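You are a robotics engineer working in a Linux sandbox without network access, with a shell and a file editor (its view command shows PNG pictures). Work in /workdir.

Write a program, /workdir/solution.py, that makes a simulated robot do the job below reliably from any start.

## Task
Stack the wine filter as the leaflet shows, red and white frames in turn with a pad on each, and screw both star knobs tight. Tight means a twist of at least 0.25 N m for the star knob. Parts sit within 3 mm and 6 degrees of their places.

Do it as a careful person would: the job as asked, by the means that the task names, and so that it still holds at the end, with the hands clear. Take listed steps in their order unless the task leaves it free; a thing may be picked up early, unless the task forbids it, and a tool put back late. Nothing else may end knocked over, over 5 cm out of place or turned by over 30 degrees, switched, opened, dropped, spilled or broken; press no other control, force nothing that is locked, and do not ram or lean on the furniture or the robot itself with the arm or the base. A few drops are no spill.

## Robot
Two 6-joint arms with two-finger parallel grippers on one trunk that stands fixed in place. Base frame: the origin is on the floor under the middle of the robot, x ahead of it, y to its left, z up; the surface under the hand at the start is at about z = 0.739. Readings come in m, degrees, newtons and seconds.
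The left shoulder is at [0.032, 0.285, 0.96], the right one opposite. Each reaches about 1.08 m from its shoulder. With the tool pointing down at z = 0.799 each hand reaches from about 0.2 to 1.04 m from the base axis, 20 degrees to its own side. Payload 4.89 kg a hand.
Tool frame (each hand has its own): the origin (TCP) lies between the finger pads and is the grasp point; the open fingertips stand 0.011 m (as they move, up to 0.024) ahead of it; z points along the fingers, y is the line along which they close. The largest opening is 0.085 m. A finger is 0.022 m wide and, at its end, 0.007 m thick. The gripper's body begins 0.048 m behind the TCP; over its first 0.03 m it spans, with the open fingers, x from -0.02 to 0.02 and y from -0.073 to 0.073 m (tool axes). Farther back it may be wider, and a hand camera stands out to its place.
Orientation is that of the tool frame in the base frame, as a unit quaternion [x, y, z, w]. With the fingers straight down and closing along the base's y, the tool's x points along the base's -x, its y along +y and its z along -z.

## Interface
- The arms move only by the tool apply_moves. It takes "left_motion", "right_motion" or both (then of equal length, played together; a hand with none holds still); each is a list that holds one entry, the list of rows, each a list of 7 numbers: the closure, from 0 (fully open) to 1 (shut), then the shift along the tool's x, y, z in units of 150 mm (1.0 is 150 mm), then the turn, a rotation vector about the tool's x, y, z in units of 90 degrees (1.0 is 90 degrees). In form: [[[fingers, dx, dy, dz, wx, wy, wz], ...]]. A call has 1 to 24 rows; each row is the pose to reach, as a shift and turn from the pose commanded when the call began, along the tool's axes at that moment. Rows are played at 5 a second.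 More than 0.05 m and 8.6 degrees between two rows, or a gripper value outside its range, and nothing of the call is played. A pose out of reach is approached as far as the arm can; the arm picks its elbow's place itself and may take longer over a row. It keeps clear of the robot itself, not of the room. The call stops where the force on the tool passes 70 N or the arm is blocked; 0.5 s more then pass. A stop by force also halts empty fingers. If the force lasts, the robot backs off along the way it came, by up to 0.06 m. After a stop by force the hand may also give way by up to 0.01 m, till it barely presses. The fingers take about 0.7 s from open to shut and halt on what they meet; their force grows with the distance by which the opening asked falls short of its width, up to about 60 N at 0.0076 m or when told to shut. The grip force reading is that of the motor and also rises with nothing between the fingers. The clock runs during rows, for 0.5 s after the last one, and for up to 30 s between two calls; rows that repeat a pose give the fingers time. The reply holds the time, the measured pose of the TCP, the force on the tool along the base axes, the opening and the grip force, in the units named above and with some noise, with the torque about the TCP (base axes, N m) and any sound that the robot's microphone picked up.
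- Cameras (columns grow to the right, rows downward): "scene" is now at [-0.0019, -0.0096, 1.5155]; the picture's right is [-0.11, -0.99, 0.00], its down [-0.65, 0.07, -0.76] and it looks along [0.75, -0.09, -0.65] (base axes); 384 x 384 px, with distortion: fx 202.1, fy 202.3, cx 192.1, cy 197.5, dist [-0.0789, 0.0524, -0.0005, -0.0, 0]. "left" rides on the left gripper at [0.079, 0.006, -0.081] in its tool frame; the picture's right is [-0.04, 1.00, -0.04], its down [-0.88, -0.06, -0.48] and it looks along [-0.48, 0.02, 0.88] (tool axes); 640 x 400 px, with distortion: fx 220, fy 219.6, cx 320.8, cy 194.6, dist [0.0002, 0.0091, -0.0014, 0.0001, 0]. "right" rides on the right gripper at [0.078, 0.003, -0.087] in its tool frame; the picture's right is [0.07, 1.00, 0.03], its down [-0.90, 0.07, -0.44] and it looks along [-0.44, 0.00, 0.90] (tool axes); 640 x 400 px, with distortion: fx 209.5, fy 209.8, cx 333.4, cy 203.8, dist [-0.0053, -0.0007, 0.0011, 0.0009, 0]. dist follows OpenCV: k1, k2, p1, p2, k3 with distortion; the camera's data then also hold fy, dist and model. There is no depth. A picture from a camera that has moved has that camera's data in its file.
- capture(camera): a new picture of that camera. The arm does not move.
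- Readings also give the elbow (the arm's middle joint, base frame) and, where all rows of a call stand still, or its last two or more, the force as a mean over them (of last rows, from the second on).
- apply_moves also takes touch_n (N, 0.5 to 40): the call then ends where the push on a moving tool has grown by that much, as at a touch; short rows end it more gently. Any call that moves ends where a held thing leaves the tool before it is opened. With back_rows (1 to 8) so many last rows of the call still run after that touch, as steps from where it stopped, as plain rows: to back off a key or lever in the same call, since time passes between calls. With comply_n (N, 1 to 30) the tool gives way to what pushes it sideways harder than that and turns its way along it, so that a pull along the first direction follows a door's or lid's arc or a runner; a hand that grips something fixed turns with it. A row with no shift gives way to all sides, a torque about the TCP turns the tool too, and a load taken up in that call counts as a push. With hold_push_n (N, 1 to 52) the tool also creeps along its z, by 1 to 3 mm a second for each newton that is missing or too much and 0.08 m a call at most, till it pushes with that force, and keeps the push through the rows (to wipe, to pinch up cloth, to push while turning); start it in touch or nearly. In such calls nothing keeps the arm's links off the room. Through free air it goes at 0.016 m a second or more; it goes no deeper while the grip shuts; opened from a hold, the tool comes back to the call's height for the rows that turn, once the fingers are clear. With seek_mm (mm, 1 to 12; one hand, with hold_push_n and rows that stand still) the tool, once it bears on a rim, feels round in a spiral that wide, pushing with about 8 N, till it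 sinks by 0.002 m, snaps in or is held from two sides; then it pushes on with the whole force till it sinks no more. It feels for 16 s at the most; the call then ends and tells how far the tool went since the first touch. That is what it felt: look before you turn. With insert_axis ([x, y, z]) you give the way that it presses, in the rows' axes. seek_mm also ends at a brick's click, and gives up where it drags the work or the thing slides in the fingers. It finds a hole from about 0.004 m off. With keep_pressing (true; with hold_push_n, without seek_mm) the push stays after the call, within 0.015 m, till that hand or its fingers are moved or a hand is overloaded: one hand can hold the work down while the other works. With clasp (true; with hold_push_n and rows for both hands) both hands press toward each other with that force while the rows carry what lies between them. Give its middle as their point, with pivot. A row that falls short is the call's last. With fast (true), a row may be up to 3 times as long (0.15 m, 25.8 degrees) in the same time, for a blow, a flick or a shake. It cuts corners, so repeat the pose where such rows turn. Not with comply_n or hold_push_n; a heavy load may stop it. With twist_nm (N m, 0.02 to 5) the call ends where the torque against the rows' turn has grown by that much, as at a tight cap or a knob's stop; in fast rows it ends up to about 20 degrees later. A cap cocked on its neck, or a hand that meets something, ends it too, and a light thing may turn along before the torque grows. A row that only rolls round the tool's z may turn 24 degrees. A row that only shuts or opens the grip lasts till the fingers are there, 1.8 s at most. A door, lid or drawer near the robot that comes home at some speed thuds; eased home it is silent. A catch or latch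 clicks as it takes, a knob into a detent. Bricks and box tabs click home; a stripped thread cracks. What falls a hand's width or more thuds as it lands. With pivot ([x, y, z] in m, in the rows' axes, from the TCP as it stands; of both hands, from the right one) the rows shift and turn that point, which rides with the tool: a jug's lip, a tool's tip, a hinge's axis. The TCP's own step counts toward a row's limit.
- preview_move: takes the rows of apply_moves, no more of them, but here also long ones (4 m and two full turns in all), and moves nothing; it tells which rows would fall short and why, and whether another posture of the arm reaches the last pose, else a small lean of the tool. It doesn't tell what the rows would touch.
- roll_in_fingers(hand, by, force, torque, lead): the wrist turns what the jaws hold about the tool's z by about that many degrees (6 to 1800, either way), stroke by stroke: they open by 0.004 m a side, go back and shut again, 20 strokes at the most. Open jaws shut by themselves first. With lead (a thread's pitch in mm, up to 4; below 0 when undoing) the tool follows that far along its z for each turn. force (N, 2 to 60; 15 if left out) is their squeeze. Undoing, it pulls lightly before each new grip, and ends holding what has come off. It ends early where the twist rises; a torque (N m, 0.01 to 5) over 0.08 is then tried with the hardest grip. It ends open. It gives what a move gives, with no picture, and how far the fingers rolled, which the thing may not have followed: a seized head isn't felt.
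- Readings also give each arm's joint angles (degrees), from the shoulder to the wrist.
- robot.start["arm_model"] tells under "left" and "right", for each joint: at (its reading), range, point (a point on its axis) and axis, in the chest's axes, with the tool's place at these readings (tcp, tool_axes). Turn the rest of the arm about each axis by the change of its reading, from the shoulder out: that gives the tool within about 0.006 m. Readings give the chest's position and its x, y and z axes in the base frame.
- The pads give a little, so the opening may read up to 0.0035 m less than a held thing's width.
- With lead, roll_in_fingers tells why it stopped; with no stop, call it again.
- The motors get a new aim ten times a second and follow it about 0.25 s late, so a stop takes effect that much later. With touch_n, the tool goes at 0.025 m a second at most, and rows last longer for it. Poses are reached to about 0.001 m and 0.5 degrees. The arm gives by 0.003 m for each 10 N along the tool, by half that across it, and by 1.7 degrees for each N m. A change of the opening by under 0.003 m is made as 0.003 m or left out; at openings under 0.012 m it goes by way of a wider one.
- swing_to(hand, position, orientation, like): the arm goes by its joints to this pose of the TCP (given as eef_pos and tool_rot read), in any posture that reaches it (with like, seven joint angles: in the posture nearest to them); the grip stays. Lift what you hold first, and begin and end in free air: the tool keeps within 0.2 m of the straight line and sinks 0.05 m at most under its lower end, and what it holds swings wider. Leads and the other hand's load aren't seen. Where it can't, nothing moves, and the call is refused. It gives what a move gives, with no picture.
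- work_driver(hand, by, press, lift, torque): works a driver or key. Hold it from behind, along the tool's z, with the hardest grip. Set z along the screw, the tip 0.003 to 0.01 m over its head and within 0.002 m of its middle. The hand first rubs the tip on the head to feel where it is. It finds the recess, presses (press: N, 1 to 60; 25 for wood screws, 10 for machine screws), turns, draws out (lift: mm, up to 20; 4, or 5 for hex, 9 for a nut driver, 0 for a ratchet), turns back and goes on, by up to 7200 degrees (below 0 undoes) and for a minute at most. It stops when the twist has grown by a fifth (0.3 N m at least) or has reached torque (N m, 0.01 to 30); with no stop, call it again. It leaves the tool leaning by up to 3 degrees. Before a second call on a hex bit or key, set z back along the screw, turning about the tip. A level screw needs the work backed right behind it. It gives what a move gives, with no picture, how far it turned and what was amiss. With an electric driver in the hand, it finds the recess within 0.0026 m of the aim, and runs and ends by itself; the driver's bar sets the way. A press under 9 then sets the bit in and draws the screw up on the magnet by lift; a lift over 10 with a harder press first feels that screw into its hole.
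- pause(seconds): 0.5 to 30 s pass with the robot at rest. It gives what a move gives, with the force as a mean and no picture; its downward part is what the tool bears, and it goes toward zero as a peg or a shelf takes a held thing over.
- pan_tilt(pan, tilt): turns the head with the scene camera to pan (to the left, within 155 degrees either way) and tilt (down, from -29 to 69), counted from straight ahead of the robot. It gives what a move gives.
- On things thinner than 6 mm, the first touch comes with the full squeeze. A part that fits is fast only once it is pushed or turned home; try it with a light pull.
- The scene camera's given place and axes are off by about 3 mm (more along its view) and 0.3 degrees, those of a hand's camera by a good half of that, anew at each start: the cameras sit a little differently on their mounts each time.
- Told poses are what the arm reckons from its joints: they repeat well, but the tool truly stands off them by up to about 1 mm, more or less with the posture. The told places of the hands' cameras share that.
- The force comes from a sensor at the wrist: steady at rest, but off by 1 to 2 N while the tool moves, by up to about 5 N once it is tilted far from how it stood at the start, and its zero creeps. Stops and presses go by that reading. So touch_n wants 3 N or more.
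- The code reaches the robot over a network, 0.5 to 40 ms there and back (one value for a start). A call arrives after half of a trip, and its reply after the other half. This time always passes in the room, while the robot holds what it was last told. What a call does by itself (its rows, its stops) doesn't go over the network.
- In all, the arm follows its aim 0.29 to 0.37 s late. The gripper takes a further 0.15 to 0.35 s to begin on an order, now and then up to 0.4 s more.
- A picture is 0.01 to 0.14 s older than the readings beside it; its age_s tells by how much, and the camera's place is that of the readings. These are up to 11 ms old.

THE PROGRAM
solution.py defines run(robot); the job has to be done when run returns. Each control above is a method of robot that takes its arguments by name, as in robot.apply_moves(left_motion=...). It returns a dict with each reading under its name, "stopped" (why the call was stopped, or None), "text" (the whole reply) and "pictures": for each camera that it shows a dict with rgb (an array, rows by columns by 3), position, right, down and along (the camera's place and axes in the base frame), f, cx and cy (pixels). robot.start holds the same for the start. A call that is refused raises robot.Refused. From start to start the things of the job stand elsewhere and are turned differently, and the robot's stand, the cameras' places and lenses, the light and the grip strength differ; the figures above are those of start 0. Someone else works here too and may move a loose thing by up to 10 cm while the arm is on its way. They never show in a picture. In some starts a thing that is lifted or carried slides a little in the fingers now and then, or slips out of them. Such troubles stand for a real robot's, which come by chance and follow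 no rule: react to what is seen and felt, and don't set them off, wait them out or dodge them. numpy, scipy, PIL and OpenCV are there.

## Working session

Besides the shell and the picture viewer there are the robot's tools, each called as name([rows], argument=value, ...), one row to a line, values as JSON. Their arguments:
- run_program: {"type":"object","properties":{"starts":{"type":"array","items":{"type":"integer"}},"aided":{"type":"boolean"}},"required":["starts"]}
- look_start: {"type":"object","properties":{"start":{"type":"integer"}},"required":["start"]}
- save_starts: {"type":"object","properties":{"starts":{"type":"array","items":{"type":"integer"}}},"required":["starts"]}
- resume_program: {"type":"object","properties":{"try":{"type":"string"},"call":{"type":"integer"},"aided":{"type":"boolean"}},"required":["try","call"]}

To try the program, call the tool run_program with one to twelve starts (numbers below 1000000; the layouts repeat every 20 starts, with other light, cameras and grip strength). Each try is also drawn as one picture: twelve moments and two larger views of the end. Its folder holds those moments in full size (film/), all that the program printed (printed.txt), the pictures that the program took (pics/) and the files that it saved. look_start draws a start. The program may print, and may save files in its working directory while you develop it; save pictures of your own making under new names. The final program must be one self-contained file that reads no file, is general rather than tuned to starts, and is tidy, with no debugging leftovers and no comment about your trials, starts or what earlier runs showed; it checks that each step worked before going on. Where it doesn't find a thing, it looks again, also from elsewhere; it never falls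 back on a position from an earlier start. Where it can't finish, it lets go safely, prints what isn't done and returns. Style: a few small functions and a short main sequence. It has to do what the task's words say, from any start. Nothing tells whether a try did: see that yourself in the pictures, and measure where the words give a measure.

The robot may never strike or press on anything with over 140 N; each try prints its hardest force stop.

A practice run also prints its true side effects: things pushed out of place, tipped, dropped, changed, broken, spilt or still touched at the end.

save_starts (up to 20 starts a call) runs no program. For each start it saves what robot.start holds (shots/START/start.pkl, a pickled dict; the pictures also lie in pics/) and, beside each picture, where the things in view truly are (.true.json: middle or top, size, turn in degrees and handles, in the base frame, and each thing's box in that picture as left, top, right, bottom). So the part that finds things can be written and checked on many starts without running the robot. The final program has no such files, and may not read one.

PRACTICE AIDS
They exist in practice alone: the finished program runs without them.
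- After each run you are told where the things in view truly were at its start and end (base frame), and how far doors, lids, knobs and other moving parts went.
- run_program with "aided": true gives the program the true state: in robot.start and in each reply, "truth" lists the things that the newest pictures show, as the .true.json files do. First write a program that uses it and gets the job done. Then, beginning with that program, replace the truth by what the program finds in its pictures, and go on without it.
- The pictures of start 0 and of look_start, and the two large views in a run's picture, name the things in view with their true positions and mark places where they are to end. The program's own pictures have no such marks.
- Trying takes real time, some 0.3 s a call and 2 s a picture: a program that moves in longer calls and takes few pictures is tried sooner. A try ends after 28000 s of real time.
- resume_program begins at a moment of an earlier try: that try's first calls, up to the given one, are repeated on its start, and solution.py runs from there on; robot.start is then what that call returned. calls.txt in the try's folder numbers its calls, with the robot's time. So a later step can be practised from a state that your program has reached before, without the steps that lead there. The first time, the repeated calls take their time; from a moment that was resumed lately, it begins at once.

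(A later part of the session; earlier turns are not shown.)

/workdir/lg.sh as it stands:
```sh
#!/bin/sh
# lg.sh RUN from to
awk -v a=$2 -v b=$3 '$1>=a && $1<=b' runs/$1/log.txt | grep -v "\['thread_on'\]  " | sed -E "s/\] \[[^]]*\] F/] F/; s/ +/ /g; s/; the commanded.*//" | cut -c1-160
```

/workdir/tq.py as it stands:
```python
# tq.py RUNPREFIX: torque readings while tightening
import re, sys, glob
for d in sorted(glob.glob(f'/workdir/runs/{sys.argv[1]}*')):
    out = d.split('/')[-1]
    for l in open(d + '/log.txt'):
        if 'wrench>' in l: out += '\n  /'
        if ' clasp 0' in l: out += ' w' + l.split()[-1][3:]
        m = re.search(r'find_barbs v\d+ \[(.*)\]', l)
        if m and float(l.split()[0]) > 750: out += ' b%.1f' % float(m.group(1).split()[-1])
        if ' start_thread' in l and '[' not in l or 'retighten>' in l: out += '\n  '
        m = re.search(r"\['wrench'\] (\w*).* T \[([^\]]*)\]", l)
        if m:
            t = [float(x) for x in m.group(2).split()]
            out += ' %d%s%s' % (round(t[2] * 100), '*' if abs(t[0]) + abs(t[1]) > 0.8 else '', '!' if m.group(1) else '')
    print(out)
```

```bash
cd /workdir && python3 dv.py 029_start78 full 2 1 164 169 170 175 && ./lg.sh 029_start78 150 330 | cut -c1-200 | head -90
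```

```text
 155.5 find_barbs v24 False
 157.6 find_barbs v25 [-0.63 1.1 0.32]
 159.3 find_barbs v26 False
 159.3 see_fitted v26 [ 1.35 -0.72 0.25 0.19 -0.22 -0.38]
 159.3 add> ===== 1 pad cpu 45
 162.1 examine v27 pad [ 222. -53.8 -4. 0.1 0.2 -103.2] -> [ 221.8 -53.7 -3.6 -0.2 -0.1 -103.2]
 162.1 plan right cost 1 tip [-58. 0. -6.] lean 0 place None
 171.9 . r ['pick'] [235. 2.7 13.1] lag [0.1 0.3 0.4] F [0.3 0. 0.7] w 0.0405
 173.7 pick 0.0272 [-0. 0. 0.]
 179.0 see_held v28 [-0.06 0.19 -1.3 -0.13 0.39 0.1 ] at [ 0.16 -0.05 100.53] yaw -0.03 tilt 0.6
 182.9 . r ['thread_on'] TOUCH [ 57.1 -0.1 107.6] lag [-0.5 -0.2 0. ] F [ 0.1 -0.2 1. ] w 0.0272
 182.9 see_held v29 [-0.26 0.16 -0.09 0.04 0.08 0.02] at [-0.25 -0.31 90.11] yaw -0.01 tilt 0.2
 187.5 . r ['thread_on'] TOUCH [ 57.4 0.9 107.6] lag [0.4 0.2 0. ] F [0.1 0.1 1.1] w 0.0272
 187.5 see_held v30 [ 0.27 -0.01 0.07 0.02 0. 0.03] at [-0.28 0.72 90.19] yaw 0.02 tilt 0.2
 192.2 . r ['thread_on'] TOUCH [ 58.2 1. 107.5] lag [-0.4 0.9 0. ] F [ 0. -0.1 1.2] w 0.0272
 192.2 see_held v31 [-0.16 0.11 0.31 0.03 -0. -0.03] at [ 0.67 0.75 90.4 ] yaw -0.02 tilt 0.1
 196.9 . r ['thread_on'] TOUCH [ 56.2 -0.3 107.9] lag [-0.5 0. 0. ] F [ 0.4 -0.4 1.4] w 0.0272
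 196.9 see_held v32 [ 0.19 -0.21 -0.41 -0.01 0.02 -0.01] at [-1.46 -0.35 90.39] yaw -0.03 tilt 0.1
 201.7 . r ['thread_on'] TOUCH [ 58.2 0.7 107.6] lag [0.5 0.6 0. ] F [-0. 0.2 1.9] w 0.0272
 201.7 see_held v33 [-0.11 -0.11 0.18 -0.01 0.02 0.01] at [ 0.61 0.77 90.28] yaw -0.02 tilt 0.2
 206.4 . r ['thread_on'] TOUCH [ 57. 0.8 107.7] lag [-0.2 0.3 0. ] F [ 0.1 -0.3 1.4] w 0.0272
 206.4 see_held v34 [ 0.1 0.22 -0. 0.05 -0.03 -0.01] at [-0.69 0.58 90.37] yaw -0.03 tilt 0.1
 211.2 . r ['thread_on'] TOUCH [ 58.9 0.9 107.6] lag [0.3 0.7 0. ] F [ 0.2 -0.4 1.1] w 0.0272
 211.2 see_held v35 [ 0.13 -0.01 0.2 -0.01 0.03 0.01] at [ 1.08 0.7 90.48] yaw -0.02 tilt 0.1
 216.0 . r ['thread_on'] TOUCH [ 56.6 -0.4 107.5] lag [-0.5 0.1 0. ] F [ 0.2 -0.1 1.2] w 0.0272
 216.0 see_held v36 [-0.23 -0.09 -0.28 -0.09 0. 0.01] at [-1.03 -0.44 90.1 ] yaw -0.02 tilt 0.2
 220.8 . r ['thread_on'] TOUCH [ 57.6 1.5 107.9] lag [-0.2 0.2 0. ] F [-0.1 -0. 1.4] w 0.0272
 220.8 see_held v37 [ 0.02 0.01 -0.12 0.05 -0.03 0. ] at [ 0.06 1.41 90.38] yaw -0.02 tilt 0.2
 225.8 . r ['thread_on'] TOUCH [ 57.7 -0.7 106.9] lag [-0.7 0.3 0. ] F [ 0. -0.3 0.5] w 0.0272
 225.8 see_held v38 [-0.1 -0.05 0.02 -0.18 0.06 -0.03] at [ 0.18 -0.79 89.4 ] yaw -0.04 tilt 0.2
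 230.5 . r ['thread_on'] TOUCH [ 55.5 0.2 107.5] lag [-0.6 -0.4 0. ] F [0.1 0.1 1.4] w 0.0272
 230.5 see_held v39 [ 0.3 -0.18 0.17 0.25 0. -0. ] at [-2.27 0.33 90.18] yaw -0.05 tilt 0.2
 235.3 . r ['thread_on'] TOUCH [ 58.3 0.6 107.6] lag [-0.9 -0. 0. ] F [0.3 0.3 1.1] w 0.0272
 235.3 see_held v40 [-0.25 0.3 -0.01 -0.04 -0.06 0.03] at [ 0.76 0.48 90.27] yaw -0.02 tilt 0.1
 240.1 . r ['thread_on'] TOUCH [ 56.4 -0.8 107.6] lag [-0.6 0.6 0. ] F [ 0.4 -0.2 1.5] w 0.0272
 240.1 see_held v41 [ 0.27 -0.18 -0.07 -0.04 0.01 0.01] at [-1.43 -0.75 90.19] yaw -0.01 tilt 0.2
 245.0 . r ['thread_on'] TOUCH [ 57. 1.8 107.7] lag [-0.1 0.1 0. ] F [ 0.1 -0.2 1.3] w 0.0272
 245.0 see_held v42 [-0.22 0.26 -0.03 0.05 -0.01 -0.02] at [-0.55 1.54 90.27] yaw -0.03 tilt 0.1
 249.9 . r ['thread_on'] TOUCH [ 58.2 -0.2 107.3] lag [-1.1 0.3 0. ] F [ 0.3 -0.2 0.9] w 0.0272
 249.9 see_held v43 [ 0.01 -0.05 0.01 -0.04 0.09 -0.01] at [ 0.64 -0.35 89.88] yaw -0.04 tilt 0.2
 254.7 . r ['thread_on'] TOUCH [ 55.6 -0.3 107.6] lag [-0.2 0. 0. ] F [ 0.5 -0.1 0.8] w 0.0272
 254.7 see_held v44 [-0.14 -0. -0.09 0.04 -0.03 0.01] at [-1.91 -0.49 90.09] yaw -0.03 tilt 0.2
 259.3 . r ['thread_on'] TOUCH [ 56.8 0.7 107.6] lag [-0.7 0.4 0. ] F [ 0.4 -0.2 1.3] w 0.0272
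 259.3 see_held v45 [ 0.61 0.11 0.07 -0.01 -0.04 -0. ] at [-1.27 0.37 90.16] yaw -0.03 tilt 0.2
 264.2 . r ['thread_on'] TOUCH [ 57.2 1.6 107.7] lag [-0.4 0.8 0. ] F [ 0.1 -0.5 1.2] w 0.0272
 264.2 see_held v46 [-0.55 -0.04 -0.19 0.04 -0.03 -0.01] at [-0.27 1.34 90.07] yaw -0.04 tilt 0.1
 268.8 . r ['thread_on'] TOUCH [ 57.3 0.7 107.7] lag [-1.1 0.5 0. ] F [ 0.3 -0.6 0.8] w 0.0272
 268.8 see_held v47 [-0.02 0.04 0.21 -0.01 0.02 0.02] at [-0.2 0.4 90.27] yaw -0.02 tilt 0.1
 273.4 . r ['thread_on'] TOUCH [ 55.3 0.7 107.7] lag [-1.4 1. 0. ] F [0.6 0. 1.5] w 0.0272
 273.4 see_held v48 [ 0.07 0.23 0.18 -0.1 -0.05 -0.01] at [-2.25 0.14 90.37] yaw -0.03 tilt 0.2
 278.2 . r ['thread_on'] TOUCH [ 57.1 2.2 107.7] lag [-0.7 0.4 0. ] F [ 0.5 -0.6 0.6] w 0.0272
 278.2 see_held v49 [ 0.25 -0.45 -0.03 0.07 -0.02 0. ] at [-0.67 2.09 90.34] yaw -0.03 tilt 0.1
 283.8 see_held v50 [-0.18 -0.23 -0.16 -0.11 0. 0.02] at [ 0.38 -0.74 84.19] yaw -0.01 tilt 0.2
 286.5 . r ['lower'] [58. -0.7 88.5] lag [-0.6 0.3 -0.1] F [ 0.1 -0.2 1. ] w 0.0272
 288.9 . r ['lower'] [58. -1. 81.9] lag [-0.6 0. 0.3] F [ 0.4 -0.1 0.5] w 0.0272
 293.0 . r ['lower'] TOUCH [57.9 -1.1 38.2] lag [-0.6 -0.1 0. ] F [ 0.4 -0.7 1.1] w 0.0272
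 300.0 find_barbs v51 False
 302.1 find_barbs v52 [ 0.11 -0.33 -0.1 ]
 303.9 find_barbs v53 False
 303.9 see_fitted v53 [ 0.37 -0.62 0.15 0.15 0.25 -0.03]
 303.9 add> ===== 2 white cpu 75
 311.8 examine v54 white [-332.5 -90.7 -5.8 0. -0.2 -67.6] -> [-332.4 -90. -5.9 0.2 -0.1 112.4]
 311.8 plan right cost 11 tip [ 2. -0. -7.] lean 10 place None
 329.0 . r ['pick'] [-332.3 -93.2 10.6] lag [-0.7 -1.3 1. ] F [ 0.3 -0.9 0.8] w 0.0267
```

View /workdir/m.png

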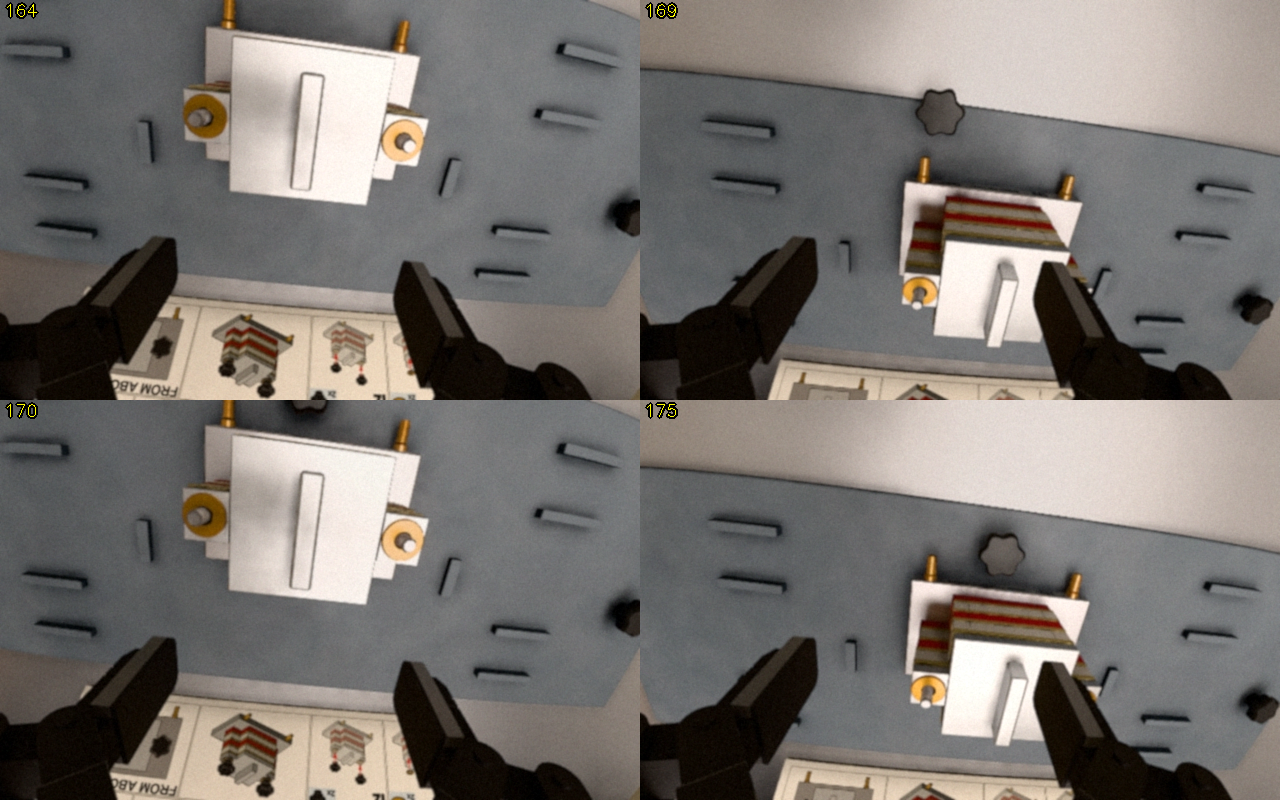

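```bash
cd /workdir && cat dv.py | head -40; cat src/c_small.py
```

```text
# dev helpers: load views saved by dev.py
import glob, pickle, sys
for f in sorted(glob.glob('/workdir/src/*.py')): exec(open(f).read())
np.set_printoptions(suppress=True, linewidth=200, precision=2)
def load(run, n):
    d = pickle.load(open(f'/workdir/runs/{run}/v{n:03d}.pkl', 'rb'))
    p = dict(d['p']); p['rgb'] = cv2.imdecode(p['rgb'], 1)
    d['view'] = View(p, d['err'], d['scale'])
    return d
def six(m): return None if m is None else np.r_[m[:3, 3] * 1000, turn_of(m)].round(2)
def crop(d, point=None, half=70, zoom=3, marks=()):
    v = d['view']; im = np.uint8(v.rgb)
    if point is None:
        return cv2.resize(im, None, fx=zoom, fy=zoom, interpolation=cv2.INTER_CUBIC)
    c = np.round(v.pixels(np.asarray(point)))
    im = cv2.getRectSubPix(im, (2 * half + 1, 2 * half + 1), tuple(map(float, c)))
    im = cv2.resize(im, None, fx=zoom, fy=zoom, interpolation=cv2.INTER_CUBIC)
    for pts, col in marks:
        for u in v.pixels(np.asarray(pts)):
            cv2.circle(im, tuple(np.int32(np.round(((u - c + half + 0.5) * zoom - 0.5) * 8))), 8, col, -1, cv2.LINE_AA, 3)
    return im
def sheet(ims, cols, out='m.png', labels=None):
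    h = max(i.shape[0] for i in ims); w = max(i.shape[1] for i in ims)
    rows = -(-len(ims) // cols); big = np.zeros((rows * h, cols * w, 3), np.uint8)
    for k, i in enumerate(ims):
        i = i.copy()
        if labels: cv2.putText(i, str(labels[k]), (4, 16), 0, 0.55, (0, 0, 0), 3); cv2.putText(i, str(labels[k]), (4, 16), 0, 0.55, (255, 255, 0), 1)
        big[k // cols * h:k // cols * h + i.shape[0], k % cols * w:k % cols * w + i.shape[1]] = i
    cv2.imwrite('/workdir/' + out, big[..., ::-1])
if __name__ == '__main__':
    # dv.py run mode(full|base|tip) cols zoom n n n
    run, mode, cols, zoom = sys.argv[1], sys.argv[2], int(sys.argv[3]), float(sys.argv[4])
    ns = [int(a) for a in sys.argv[5:]]; ims = []
    for n in ns:
        d = load(run, n)
        ims.append(crop(d, None if mode == 'full' else apply(d['base'], [0, 0, 0.05]) if mode == 'base' else apply(d['tcp'], [0, 0, 0.02]), 110 if mode == 'base' else 60, zoom))
    sheet(ims, cols, labels=ns)


def find_washers(view, ground, half=FIELD):
    """Washers, as if they lay at the height of `ground`."""
    things = []
    for spot in discs(view, ground, half, WASHER_RADIUS, 0.55, brassiness, 6)[:12]:
        frame = refine(view, "washer", rigid(spot, ground[:3, :3]), [0.005, 0.005, 0, 0, 0, 0], (0.003, 0.001))
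        if support(view, frame, EDGES["washer"]) > 0.7 and is_brass(view, frame):
            things.append(Thing("washer", frame))
    return things


def is_brass(view, frame):
    inside, outside = (brassiness(view.colours(apply(frame, radius * circle(36)))) for radius in (0.008, 0.0155))
    return np.median(inside) > np.percentile(outside, 85) + 0.12


def triangulate_washer(views, guess):
    rays = [(view.eye, washer.pose[:3, 3] - view.eye) for view in views for washer in find_washers(view, guess, 0.022)]
    if len(rays) < 2:
        return None
    middle = least_squares(lambda p: np.ravel([np.cross(p - eye, ray) / norm(ray) for eye, ray in rays]), guess[:3, 3])
    return Thing("washer", rigid(middle.x, guess[:3, :3])) if np.abs(middle.fun).max() < 0.002 else None


def find_barbs(view, base):
    """The pose of the base by its two brass hose barbs, or None. On a stretched grid they look round."""
    level = base @ pose(0, *BARB[1:] * view.scale)
    for yaw in (0, -20, 20, -40, 40):
        turned = level @ pose(yaw=yaw)
        spots = discs(view, turned @ np.diag([1, 2.5, 1, 1]), 0.18, 0.0045, 0.7, brassiness, 6)
        for a, b in itertools.permutations(spots[:12], 2):
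            if abs(norm(a - b) - 2 * BARB[0] * view.scale) < 0.002 and (a - b) @ turned[:3, 0] > 0.97 * norm(a - b):
                return pose(*(a + b) / 2, yaw_of(a - b)) @ inv(level) @ base
    return None


def knob_sketch(view, knob, ground):
    """How dark a knob looks on the level plane through its middle, against a ground of a given darkness."""
    image, face = np.full((91, 91), ground, np.uint8), 240 - (90 + 0.8 * ground) * abs(knob[2, 2])
    layers = [(z, STAR, 255) for z in np.linspace(-0.002, STAR_HALF - 0.0015, 10)]
    layers += [(z, STAR * (1.1 + 80 * z), face) for z in np.linspace(-STAR_HALF, -0.0025, 6)]
    layers += [(z, HUB, 255) for z in np.linspace(-HUB_END + 0.0005, -STAR_HALF - 0.0005, 15)]
    layers += [(STAR_HALF - 0.0007, 0.92 * STAR, face), (-HUB_END, HUB, face), (-HUB_END - 0.0001, 0.45 * HUB, 255)]
    towards = apply(inv(knob), view.eye)[2]
    for z, shape, value in sorted(layers, key=lambda layer: layer[0] * towards):
        points = view.on_level(apply(knob, (shape + [0, 0, z]) * view.scale), knob[2, 3]) - knob[:3, 3]
        cv2.fillPoly(image, [np.int32(np.round(16 * (points[:, :2] / SKETCH_STEP + 45)))], value, shift=4)
    return image.astype(np.float32)


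def fit_knob(views, place, floors):
    """Score and pose of the best knob near a place: upright, on its side or upside down on one of the floors."""
    patch = grid(pose(*place), 0.07, SKETCH_STEP)
    images = [contours(darkness(view.colours(patch)), 0.04) for view in views]

    def match(yaw, roll):
        knob = pose(*place, yaw, roll=roll)
        heights = np.add(floors, KNOB_HEIGHT[roll] * views[0].scale)
        spots = np.vstack([grid(pose(*place[:2], z), 0.02, SKETCH_STEP) for z in heights])
        score = 0
        for view, image in zip(views, images):
            sketches = [contours(knob_sketch(view, knob, ground), 20) for ground in (0, 140)]
            fits = np.max([cv2.matchTemplate(image, sketch, cv2.TM_CCOEFF_NORMED) for sketch in sketches], 0)
            lookup = (view.on_level(spots, place[2]) - patch[0, 0])[..., :2] / SKETCH_STEP - 45
            score += cv2.remap(fits, np.float32(lookup), None, cv2.INTER_LINEAR) / len(views)
        return score.max(), yaw, roll, pose(*spots.reshape(-1, 3)[score.argmax()], yaw, roll=roll)

    trials = [(yaw, roll) for roll in KNOB_HEIGHT for yaw in range(0, 360 if roll == 90 else 60, 12)]
    _, yaw, roll, _ = max(itertools.starmap(match, trials), key=first)
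    score, _, _, knob = max((match(yaw + change, roll) for change in range(-8, 9, 2)), key=first)
    return score, knob


def find_knobs(view, ground, floors):
    things = []
    for spot in discs(view, ground @ pose(z=0.006), FIELD, 0.019, 0.45, fineness=6)[:16]:
        shade = darkness(view.colours(grid(pose(*spot), 0.035, 0.002)))
        clear_of_fingers = view.pixels(spot)[1] < view.centre[1]
        if clear_of_fingers and np.percentile(shade, 98) > np.median(shade) + 0.25:
            score, knob = fit_knob([view], spot, floors)
            if score > KNOB_SCORE:
                things.append(Thing("knob", knob))
    return things


def first_colour(view, sheet):
    """The leaflet's top row has two frames, one each side of its middle. The left one comes first."""
    points = grid(sheet, 0.27, 0.002)
    colours, height = view.colours(points), points[..., 2] - sheet[2, 3]
    ink = np.abs(cv2.Laplacian(darkness(colours), -1)) > 0.25
    red = ndimage.binary_opening(colours[..., 0] > 1.7 * colours[..., 1] + 12)
    red_columns = np.nonzero(red & (np.abs(height - 0.205) < 0.035))[1]
    ink_columns = np.nonzero(ink & (np.abs(height - 0.125) < 0.035))[1]
    if min(len(red_columns), len(ink_columns)) < 15:
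        return None
    return "red" if np.median(red_columns) < np.median(ink_columns) else "white"
```

```bash
cd /workdir && ./lg.sh 029_start83 640 1400 | cut -c1-200 | grep -v "find_barbs" | head -150; python3 tq.py 029_start83
```

```text
 642.0 . l ['thread_on'] TOUCH [ 53.4 -0.4 114. ] lag [ 0.4 -0.1 0. ] F [-0.4 -0.5 0.5] w 0.0316
 642.0 see_held v77 [ 1.38 0.2 1.23 0. -0. 0. ] at [52.39 -1.5 98.12] yaw 59.93 tilt 0.3
 643.7 . l ['screw_on'] TOUCH [ 53.4 -0.4 114. ] lag [ 0.4 -0.1 0. ] F [ 0.1 -0.3 0.4] w 0.0316
 647.3 . l ['screw_on'] [ 53.1 -1.1 113.4] lag [ 1. -0.8 0.9] F [ 0.8 -4.1 2.6] w 0.0316 T [-0.17 -0.28 0.03] yaw 38.9
 653.5 . l ['screw_on'] [ 52. -0.2 114.3] lag [-0.5 -0.2 -0.3] F [-0.2 -0.1 -0.4] w 0.0479
 711.2 ROLL ['fingers rolled: 840.0', 'strokes: 6'] [ 53.6 -1.2 112.5 -0.5 0.6 -60.1] [-0.3 0.5 0.4] [-0.08 -0.05 -0.02] 0.0459
 715.2 . l ['spin'] [ 53.1 -0.1 112.5] lag [ 0.5 -0.1 0. ] F [-0.7 -0.7 -0.1] w 0.0493
 774.8 ROLL ['fingers rolled: 840.0', 'strokes: 6'] [ 53.2 -0.5 110.2 0.1 0.1 -60. ] [0.2 0.9 0. ] [-0.12 0.03 -0.03] 0.0473
 778.8 . l ['spin'] [ 51.8 -0. 110.2] lag [-0.8 -0. 0. ] F [-1.5 -0.5 0.4] w 0.0473
 796.3 STOP the twist at the wrist rose to the torque asked for
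 796.3 ROLL ['fingers rolled: 98.0', 'strokes: 3', 'stopped: the twist at the wrist rose to the torque asked for'] [ 52.9 -0.7 110.1 -0.3 0.8 -12.9] [-0.7 0.6 0
 799.1 . l ['spin'] [ 52.2 -0.2 110.2] lag [-0.3 -0.2 0.1] F [-0.5 -0.5 0.3] w 0.0473
 809.2 . l ['feel_top'] TOUCH [ 52.7 0.6 121.9] lag [ 0.1 0.6 -0. ] F [-1. -0.7 1.6] w 0.0
 809.2 feel_top 2.2
 809.2 add> ===== 12 knob cpu 114
 818.6 examine v81 knob [134.8 -98.1 1.3 0. 0. 119.4] -> [133.6 -98.1 1.3 0. 0. 119.4]
 818.6 plan left cost 0 tip [ 0. 0. -6.] lean 0 place None
 829.1 . l ['pick'] [133.2 -98.7 17.9] lag [-0.4 -0.6 0.1] F [-0.5 -1.2 1. ] w 0.0445
 831.1 pick 0.0313 [ 0. 0. -0.]
 835.2 see_held v82 [-0.75 -0.46 -0.51 0. -0. -0. ] at [-52.72 0.89 113.99] yaw 59.79 tilt 0.3
 839.6 . l ['thread_on'] TOUCH [-52.9 -0.7 114. ] lag [-0.4 0.2 0. ] F [-1.5 -1.1 -0.3] w 0.0313
 839.6 see_held v83 [ 0.48 0.21 0.41 0. -0. -0. ] at [-53.01 -0.4 97.4 ] yaw 59.79 tilt 0.3
 841.4 . l ['screw_on'] TOUCH [-53. -0.7 114. ] lag [-0.5 0.2 0. ] F [-0.7 -0.2 0.6] w 0.0313
 845.0 . l ['screw_on'] [-52.7 0.1 113.5] lag [ 0.6 -0.3 1. ] F [-1.4 -3.5 4.7] w 0.0313 T [-0.13 -0.13 0.02] yaw 38.5
 851.2 . l ['screw_on'] [-52.6 -0.2 113.4] lag [-0. -0.2 -0.5] F [-0.5 -0.7 0.5] w 0.0479
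 908.5 ROLL ['fingers rolled: 840.0', 'strokes: 6'] [-52.6 -0.5 111.1 -0.3 0. -60. ] [-0.6 0.6 1.6] [-0.08 -0.09 -0.02] 0.0469
 912.5 . l ['spin'] [-53. -0.2 111.2] lag [-0.4 -0.2 0.1] F [-1.3 -0.5 1.1] w 0.0469
 970.4 ROLL ['fingers rolled: 840.0', 'strokes: 6'] [-52.9 -0.7 109.4 0.2 -0.2 -60.5] [-0.8 1.3 1.4] [-0.18 -0.13 -0.01] 0.0459
 974.4 . l ['spin'] [-52.2 -0.1 109.4] lag [ 0.3 -0.1 0. ] F [-1.7 -0.7 0.4] w 0.0493
1016.1 STOP the twist at the wrist rose to the torque asked for
1016.1 ROLL ['fingers rolled: 403.0', 'strokes: 5', 'stopped: the twist at the wrist rose to the torque asked for'] [-52.6 -0.7 108.7 0.7 -0.2 70.8] [-1.2 1.9 0
1017.3 . l ['spin'] [-52.8 0.4 109. ] lag [-0.2 0.4 0.3] F [-1.4 -1. 0.8] w 0.0473
1025.9 . l ['feel_top'] TOUCH [-52.8 0.1 120.6] lag [-0.2 0.1 -0. ] F [-1.2 -0.8 1.3] w 0.0
1025.9 feel_top 0.9
1025.9 tighten> =====
1028.8 wrench> yaw -171.1
1033.1 . l ['straddle'] [ 52.6 -0.3 106.7] lag [ 0.1 -0.3 -0. ] F [-1.2 -1.1 0.4] w 0.0479
1035.6 . l ['clasp'] [ 52.6 -0.3 106.9] lag [ 0.1 -0.3 0.2] F [-1.1 -1.1 0.5] w 0.0479
1037.6 clasp 0.0316
1039.4 . l ['wrench'] [ 52.9 -0.4 107. ] lag [ 0.4 -0.4 10.3] F [-1.4 -7.6 20.5] w 0.0316
1041.2 . l ['wrench'] [ 52.9 -0.4 107. ] lag [ 0.4 -0.4 10.3] F [-0.7 -8. 20.3] w 0.0316 T [-0.27 0.03 0.18] yaw 142.2
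1043.1 . l ['wrench'] [ 52.9 -0.4 106.9] lag [ 0.4 -0.4 10.2] F [-0.8 -7.8 21.3] w 0.0316 T [-0.14 0.04 0.2 ] yaw 138.2
1045.1 . l ['wrench'] [ 53. -0.4 106.8] lag [ 0.5 -0.4 10.1] F [-0.3 -4.1 21.2] w 0.0316 T [-0.12 0.1 0.2 ] yaw 134.1
1046.9 . l ['wrench'] [ 53. -0.4 106.7] lag [ 0.5 -0.4 10. ] F [ 0.2 -5. 19.5] w 0.0316 T [-0.2 -0.06 0.32] yaw 130.2
1048.3 . l ['wrench'] [ 53.1 -0.4 106.4] lag [ 0.6 -0.4 9.7] F [-0.4 -5.9 20.1] w 0.032 T [-0.21 -0.1 0.34] yaw 126.5
1049.8 . l ['wrench'] [ 53.5 -0.2 105.8] lag [ 0.9 -0.2 9.1] F [ 0.2 -5.2 17.7] w 0.0323 T [-0.18 -0.18 0.41] yaw 122.4
1051.6 . l ['wrench'] [ 53.4 -0.3 105.4] lag [ 0.9 -0.3 8.7] F [ 0.2 -5.3 16.9] w 0.0326 T [-0.07 -0.04 0.33] yaw 118.3
1053.2 . l ['wrench'] [ 53.4 -0.3 105.1] lag [ 0.9 -0.3 8.4] F [ 0.2 -4. 16.9] w 0.0333 T [-0.12 -0.01 0.39] yaw 114.3
1055.2 . l ['wrench'] [ 53.3 -0.4 104.6] lag [ 0.8 -0.4 7.9] F [ 0.7 -4.1 15.8] w 0.0337 T [-0.06 0.07 0.29] yaw 110.4
1056.5 . l ['wrench'] [ 53.3 -0.4 104.6] lag [ 0.8 -0.4 0. ] F [ 2. -3.6 0.7] w 0.0337
1058.7 . l ['wrench'] [ 53.4 -0.4 104.6] lag [ 0.9 -0.4 0. ] F [-0.7 -0.6 0.8] w 0.0483
1058.7 wrench 0.42
1063.2 wrench> yaw -171.6
1066.9 . l ['straddle'] [-52.6 -0. 105.9] lag [-0.1 -0. -0.8] F [-1.5 -0.6 1.2] w 0.0483
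1069.4 . l ['clasp'] [-52.6 -0. 106.2] lag [-0.1 -0. -0.5] F [-1.6 -0.8 1.5] w 0.0483
1071.4 clasp 0.0313
1073.2 . l ['wrench'] [-53. 0.1 106.4] lag [-0.5 0.1 9.7] F [-3.2 -6.6 21.2] w 0.0313
1074.7 . l ['wrench'] [-53. 0.1 106.3] lag [-0.5 0.1 9.6] F [-2.8 -5.8 21.6] w 0.0313 T [-0.08 -0.09 0.06] yaw 165.7
1076.1 . l ['wrench'] [-53. 0.1 106.2] lag [-0.5 0.1 9.5] F [-2.7 -5.8 21. ] w 0.0313 T [-0.13 0.02 0.06] yaw 161.5
1077.5 . l ['wrench'] [-53. 0.2 106.1] lag [-0.4 0.2 9.4] F [-3. -6.7 21.3] w 0.0313 T [-0.16 -0.21 0.06] yaw 157.6
1078.9 . l ['wrench'] [-52.9 0.2 106. ] lag [-0.3 0.2 9.3] F [-3.2 -6. 18.4] w 0.0313 T [-0.16 -0.23 0.07] yaw 153.8
1080.4 . l ['wrench'] [-52.9 0.3 105.9] lag [-0.3 0.3 9.2] F [-2.6 -6.4 19.1] w 0.0313 T [-0.08 -0.27 0.07] yaw 149.8
1081.8 . l ['wrench'] [-52.9 0.3 105.8] lag [-0.3 0.3 9.1] F [-2.5 -6.5 19.2] w 0.0313 T [-0.06 -0.25 0.09] yaw 145.4
1083.2 . l ['wrench'] [-52.9 0.3 105.8] lag [-0.3 0.3 9.1] F [-2.7 -5.3 19.5] w 0.0313 T [-0.18 0.02 0.08] yaw 141.8
1084.6 . l ['wrench'] [-52.9 0.4 105.7] lag [-0.3 0.4 9. ] F [-2.5 -5.3 19.1] w 0.0313 T [-0.12 -0.11 0.08] yaw 137.9
1086.1 . l ['wrench'] [-52.9 0.3 105.7] lag [-0.3 0.3 9. ] F [-2.2 -5.4 19. ] w 0.0313 T [-0.09 0.01 0.08] yaw 133.8
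1087.5 . l ['wrench'] [-52.9 0.3 105.7] lag [-0.3 0.3 9. ] F [-2.2 -5.3 18.8] w 0.0313 T [-0.08 0.02 0.08] yaw 129.8
1088.9 . l ['wrench'] [-52.8 0.4 105.6] lag [-0.2 0.4 8.9] F [-1.9 -4.7 19. ] w 0.0313 T [-0.08 0.1 0.09] yaw 125.7
1090.3 . l ['wrench'] [-52.8 0.4 105.6] lag [-0.2 0.4 8.9] F [-2.9 -5.7 18.9] w 0.0313 T [-0.18 -0.05 0.08] yaw 121.8
1091.8 . l ['wrench'] [-52.8 0.4 105.6] lag [-0.2 0.4 8.9] F [-2.3 -5.2 19.5] w 0.0313 T [-0.13 0.04 0.1 ] yaw 117.6
1093.2 . l ['wrench'] [-52.8 0.4 105.5] lag [-0.2 0.4 8.8] F [-2.7 -4.3 18.9] w 0.0313 T [-0.2 0.15 0.11] yaw 113.8
1094.6 . l ['wrench'] [-52.8 0.4 105.5] lag [-0.2 0.4 8.8] F [-2.9 -4.5 19.6] w 0.0313 T [-0.2 0.13 0.14] yaw 109.9
1095.8 . l ['wrench'] [-52.8 0.4 105.5] lag [-0.2 0.4 0. ] F [-1.3 -0.1 1.1] w 0.0313
1097.7 . l ['wrench'] [-52.8 0.4 105.5] lag [-0.2 0.4 0. ] F [-1.5 -0.3 0.7] w 0.0479
1097.7 wrench 0.15000000000000002
1102.1 wrench> yaw -171.4
1105.9 . l ['straddle'] [ 52.7 0.1 106.7] lag [ 0.1 0.1 -0. ] F [-1.4 -0.4 0.8] w 0.0483
1108.4 . l ['clasp'] [ 52.7 0.1 106.7] lag [ 0.1 0.1 -0. ] F [-1. 0.1 0.8] w 0.0479
1113.2 . l ['clasp'] [ 53.1 -0. 106.9] lag [ 0.5 -0. 0.2] F [-1.4 -0.9 1.1] w 0.0476
1115.3 clasp 0.032
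1117.1 . l ['wrench'] [ 53. -0.1 106.9] lag [ 0.4 -0.1 10.2] F [-3.6 -5.3 20.7] w 0.032
1118.5 . l ['wrench'] [ 53. 0.1 106. ] lag [0.4 0.1 9.3] F [-3.1 -5.5 17.9] w 0.0313 T [-0.11 -0.08 0.27] yaw 179.9
1119.9 . l ['wrench'] [ 53. 0.3 105.5] lag [0.5 0.3 8.8] F [-1.1 -5.2 18.1] w 0.032 T [-0.11 -0.11 0.49] yaw 176.2
1121.2 . l ['wrench'] [ 53. 0.3 105.5] lag [0.5 0.3 0. ] F [ 1.9 -1.1 0.9] w 0.032
1123.0 . l ['wrench'] [ 52.9 0. 105.3] lag [ 0.3 0. -0.2] F [-1.2 -1. 1. ] w 0.0476
1123.0 wrench 0.51
1125.8 wrench> yaw -171.2
1129.6 . l ['straddle'] [-52. 0.1 106.4] lag [ 0.5 0.1 -0.3] F [-1.2 -0.5 0. ] w 0.0483
1132.1 . l ['clasp'] [-52. 0.1 106.5] lag [ 0.5 0.1 -0.2] F [-0.9 -0.2 -0.1] w 0.0483
1133.9 clasp 0.0313
1135.7 . l ['wrench'] [-52.8 0.3 106.6] lag [-0.2 0.3 9.9] F [-3.2 -5.3 20.8] w 0.0313
1137.1 . l ['wrench'] [-52.8 0.3 106.5] lag [-0.2 0.3 9.8] F [-5.1 -6.9 21. ] w 0.0313 T [-0.01 -0.11 0.09] yaw 166.3
1138.5 . l ['wrench'] [-52.8 0.3 106.5] lag [-0.2 0.3 9.8] F [-6.3 -5.9 21.1] w 0.0313 T [-0.17 -0.03 0.11] yaw 162.3
1140.0 . l ['wrench'] [-52.8 0.4 106.4] lag [-0.2 0.4 9.7] F [-2.7 -5.3 20.7] w 0.0313 T [-0.13 0.1 0.1 ] yaw 158.4
1141.4 . l ['wrench'] [-52.9 0.4 106.3] lag [-0.3 0.4 9.6] F [-2.4 -6. 19.8] w 0.0313 T [-0.05 -0.14 0.12] yaw 154.0
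1142.8 . l ['wrench'] [-52.8 0.5 106.2] lag [-0.2 0.5 9.5] F [-2.9 -6.3 20.9] w 0.0313 T [-0.11 -0.13 0.09] yaw 150.3
1144.2 . l ['wrench'] [-53. 0.4 106. ] lag [-0.4 0.4 9.3] F [-3.5 -5.4 20.4] w 0.0313 T [-0.24 0.05 0.1 ] yaw 146.5
1145.7 . l ['wrench'] [-53. 0.4 105.9] lag [-0.4 0.4 9.2] F [-2.8 -4.8 18.7] w 0.0316 T [-0.18 0.07 0.11] yaw 142.1
1147.1 . l ['wrench'] [-53. 0.5 105.8] lag [-0.4 0.5 9.1] F [-2.6 -5.1 18.7] w 0.0316 T [-0.12 0.05 0.12] yaw 138.2
1148.5 . l ['wrench'] [-53. 0.5 105.8] lag [-0.4 0.5 9.1] F [-2.2 -5.3 18.5] w 0.0316 T [-0.09 0.04 0.12] yaw 134.5
1149.9 . l ['wrench'] [-53. 0.5 105.7] lag [-0.4 0.5 9. ] F [-1.9 -1.7 19. ] w 0.0316 T [-0.07 0.13 0.15] yaw 130.5
1151.4 . l ['wrench'] [-52.9 0.6 105.5] lag [-0.4 0.6 8.8] F [-2.4 -5.8 18.2] w 0.0316 T [-0.07 -0.14 0.17] yaw 126.1
1152.8 . l ['wrench'] [-52.8 0.4 105.5] lag [-0.2 0.4 8.8] F [-2.2 -1.1 17.9] w 0.0316 T [-0.14 0.13 0.15] yaw 122.4
1154.2 . l ['wrench'] [-52.8 0.5 105.5] lag [-0.2 0.5 8.8] F [-3. -2.6 18.7] w 0.0316 T [-0.09 -0.13 0.15] yaw 118.2
1155.6 . l ['wrench'] [-52.8 0.5 105.4] lag [-0.2 0.5 8.7] F [-3. -2.5 18.5] w 0.0316 T [-0.23 -0.13 0.1 ] yaw 114.5
1157.0 . l ['wrench'] [-52.8 0.5 105.3] lag [-0.2 0.5 8.6] F [-2.8 -2.3 18.7] w 0.0316 T [-0.09 -0.11 0.13] yaw 110.4
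1158.3 . l ['wrench'] [-52.8 0.5 105.3] lag [-0.2 0.5 0. ] F [-1.2 2.1 1.7] w 0.0316
1160.1 . l ['wrench'] [-52.6 -0.4 105.4] lag [-0. -0.4 0.1] F [-0.6 -1. 0.3] w 0.0483
1160.1 wrench 0.19
1164.6 wrench> yaw -171.5
1168.2 . l ['straddle'] [ 52.7 0.6 106.7] lag [ 0.1 0.6 -0. ] F [-1.3 -0.2 0.9] w 0.0483
1170.6 . l ['clasp'] [ 52.7 0.6 106.9] lag [0.1 0.6 0.2] F [-1.1 -0.2 0.6] w 0.0483
1172.4 clasp 0.0323
1174.2 . l ['wrench'] [ 53. 0.4 107.1] lag [ 0.5 0.4 10.4] F [ 0.1 -4.1 19.4] w 0.0323
1176.1 . l ['wrench'] [ 53.2 0.6 106.5] lag [0.6 0.6 9.8] F [-0.6 -5. 19.5] w 0.0326 T [-0.25 -0.06 0.28] yaw 173.0
1177.9 . l ['wrench'] [ 53.1 0.7 106. ] lag [0.5 0.7 9.3] F [ 0. -3.2 17.5] w 0.0333 T [-0.21 -0.01 0.4 ] yaw 168.7
1180.3 . l ['wrench'] [ 53.2 0.7 105.6] lag [0.6 0.7 8.9] F [ 0.2 -1. 17. ] w 0.0337 T [-0.23 -0.07 0.31] yaw 164.8
1181.5 . l ['wrench'] [ 53.2 0.7 105.6] lag [0.6 0.7 0. ] F [2.5 2.7 0.6] w 0.0337
1183.8 . l ['wrench'] [ 53.3 0.7 105.5] lag [ 0.7 0.7 -0.1] F [-1.3 -0.5 0.4] w 0.0483
1183.8 wrench 0.41000000000000003
1187.0 wrench> yaw -171.2
1190.8 . l ['straddle'] [-52.4 0.4 106.5] lag [ 0.1 0.4 -0.2] F [-0.9 -0.9 0.3] w 0.0483
1193.3 . l ['clasp'] [-52.4 0.4 106.6] lag [ 0.1 0.4 -0.1] F [-1.4 -0.9 0.1] w 0.0483
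1195.1 clasp 0.0323
1196.9 . l ['wrench'] [-52.8 0.6 106.6] lag [-0.3 0.6 9.9] F [-2.7 -5.3 20.6] w 0.0323
1198.3 . l ['wrench'] [-52.8 0.7 106.4] lag [-0.3 0.7 9.7] F [-1.8 -5.4 20.5] w 0.032 T [0.04 0.09 0.14] yaw 166.9
1199.8 . l ['wrench'] [-52.8 0.7 106.3] lag [-0.3 0.7 9.6] F [-3.1 -2.2 17.4] w 0.032 T [-0.18 -0.12 0.18] yaw 162.6
1201.2 . l ['wrench'] [-52.7 0.8 106.1] lag [-0.2 0.8 9.4] F [-3.2 -1.4 17.9] w 0.032 T [-0.2 -0.02 0.17] yaw 158.7
1202.6 . l ['wrench'] [-52.8 0.8 106. ] lag [-0.3 0.8 9.3] F [-2.5 -2. 16.4] w 0.032 T [-0.15 -0.12 0.13] yaw 154.7
1204.0 . l ['wrench'] [-53. 0.5 105.7] lag [-0.4 0.5 9. ] F [-2.4 -2.8 18. ] w 0.032 T [-0.08 -0.16 0.15] yaw 150.8
1205.5 . l ['wrench'] [-53. 0.5 105.6] lag [-0.4 0.5 8.9] F [-2.7 -2.5 18.9] w 0.032 T [-0.08 -0.16 0.2 ] yaw 146.6
1206.9 . l ['wrench'] [-52.8 0.5 105.5] lag [-0.3 0.5 8.8] F [-2.8 -0.8 17.5] w 0.032 T [-0.25 0.07 0.26] yaw 142.9
1208.3 . l ['wrench'] [-53. 0.5 105.4] lag [-0.4 0.5 8.7] F [-2.9 -2.5 18.8] w 0.032 T [-0.14 -0.11 0.23] yaw 139.0
1209.7 . l ['wrench'] [-53. 0.5 105.2] lag [-0.4 0.5 8.5] F [-2.4 -1.9 18.8] w 0.032 T [-0.13 0.09 0.26] yaw 134.8
1211.1 . l ['wrench'] [-52.8 0.7 105.1] lag [-0.3 0.7 8.4] F [-3.3 -1.1 17.6] w 0.032 T [-0.28 -0.01 0.2 ] yaw 130.7
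1212.5 . l ['wrench'] [-52.8 0.8 105. ] lag [-0.3 0.8 8.3] F [-2.7 -1.8 16. ] w 0.032 T [-0.15 -0.11 0.17] yaw 126.9
1214.0 . l ['wrench'] [-52.9 0.7 104.9] lag [-0.4 0.7 8.2] F [-2. -1.6 13. ] w 0.032 T [-0.13 -0.21 0.18] yaw 123.0
1215.8 . l ['wrench'] [-52.9 0.8 104.8] lag [-0.4 0.8 8.1] F [-1.9 -1.7 15.9] w 0.032 T [ 0.02 -0.12 0.22] yaw 118.8
1217.2 . l ['wrench'] [-52.8 0.8 104.7] lag [-0.3 0.8 8. ] F [-3.1 -1.7 16.3] w 0.032 T [-0.21 -0.08 0.15] yaw 115.0
1218.6 . l ['wrench'] [-52.8 0.8 104.6] lag [-0.3 0.8 7.9] F [-2.5 -0.9 15. ] w 0.032 T [-0.11 -0.05 0.25] yaw 110.9
1219.9 . l ['wrench'] [-52.8 0.8 104.6] lag [-0.3 0.8 0. ] F [-1.2 2.8 -0.3] w 0.032
1221.7 . l ['wrench'] [-52.6 -0.1 104.9] lag [-0.1 -0.1 0.3] F [-1.3 -0.3 0. ] w 0.0479
1221.7 wrench 0.28
1226.2 wrench> yaw -171.4
1229.9 . l ['straddle'] [ 52. 0.2 106.4] lag [-0.6 0.1 -0.3] F [-0.4 -0.2 -0.2] w 0.0479
1232.4 . l ['clasp'] [ 52. 0.2 106.6] lag [-0.6 0.1 -0.1] F [-0.7 -0.4 0. ] w 0.0479
1238.0 . l ['clasp'] [ 52. 0.2 106.8] lag [-0.5 0.2 0.1] F [-0.5 -0.2 0.5] w 0.0476
1240.3 clasp 0.0316
1242.1 . l ['wrench'] [ 52.8 0.2 107.1] lag [ 0.3 0.2 10.4] F [-0.3 -4.3 20.4] w 0.0316
1243.7 . l ['wrench'] [ 52.7 0.8 106.6] lag [0.2 0.8 9.9] F [-0.6 -1.5 19.1] w 0.0316 T [-0.38 0.06 0.25] yaw -168.7
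029_start83 b-0.2 b-0.1 b-0.1
  / w316 18 20 20 32 34 41 33 39 29 b-0.1
  / w313 6 6 6 7 7 9 8 8 8 8 9 8 10 11 14 b-0.3
  / w32 27 49 b-0.3
  / w313 9 11 10 12 9 10 11 12 12 15 17 15 15 10 13 b-0.4
  / w323 28 40 31 b-0.5
  / w323 14 18 17 13 15 20 26 23 26 20 17 18 22 15 25 b-0.5
  / w316 25 22 35 -4! b-0.5
  / w316 12 12 15 25 1! b-0.6
  / w316 15 29 27 28 19 25 39 33 16 b0.0
  / w333 -11 14 25 13 12 12 8 65
```

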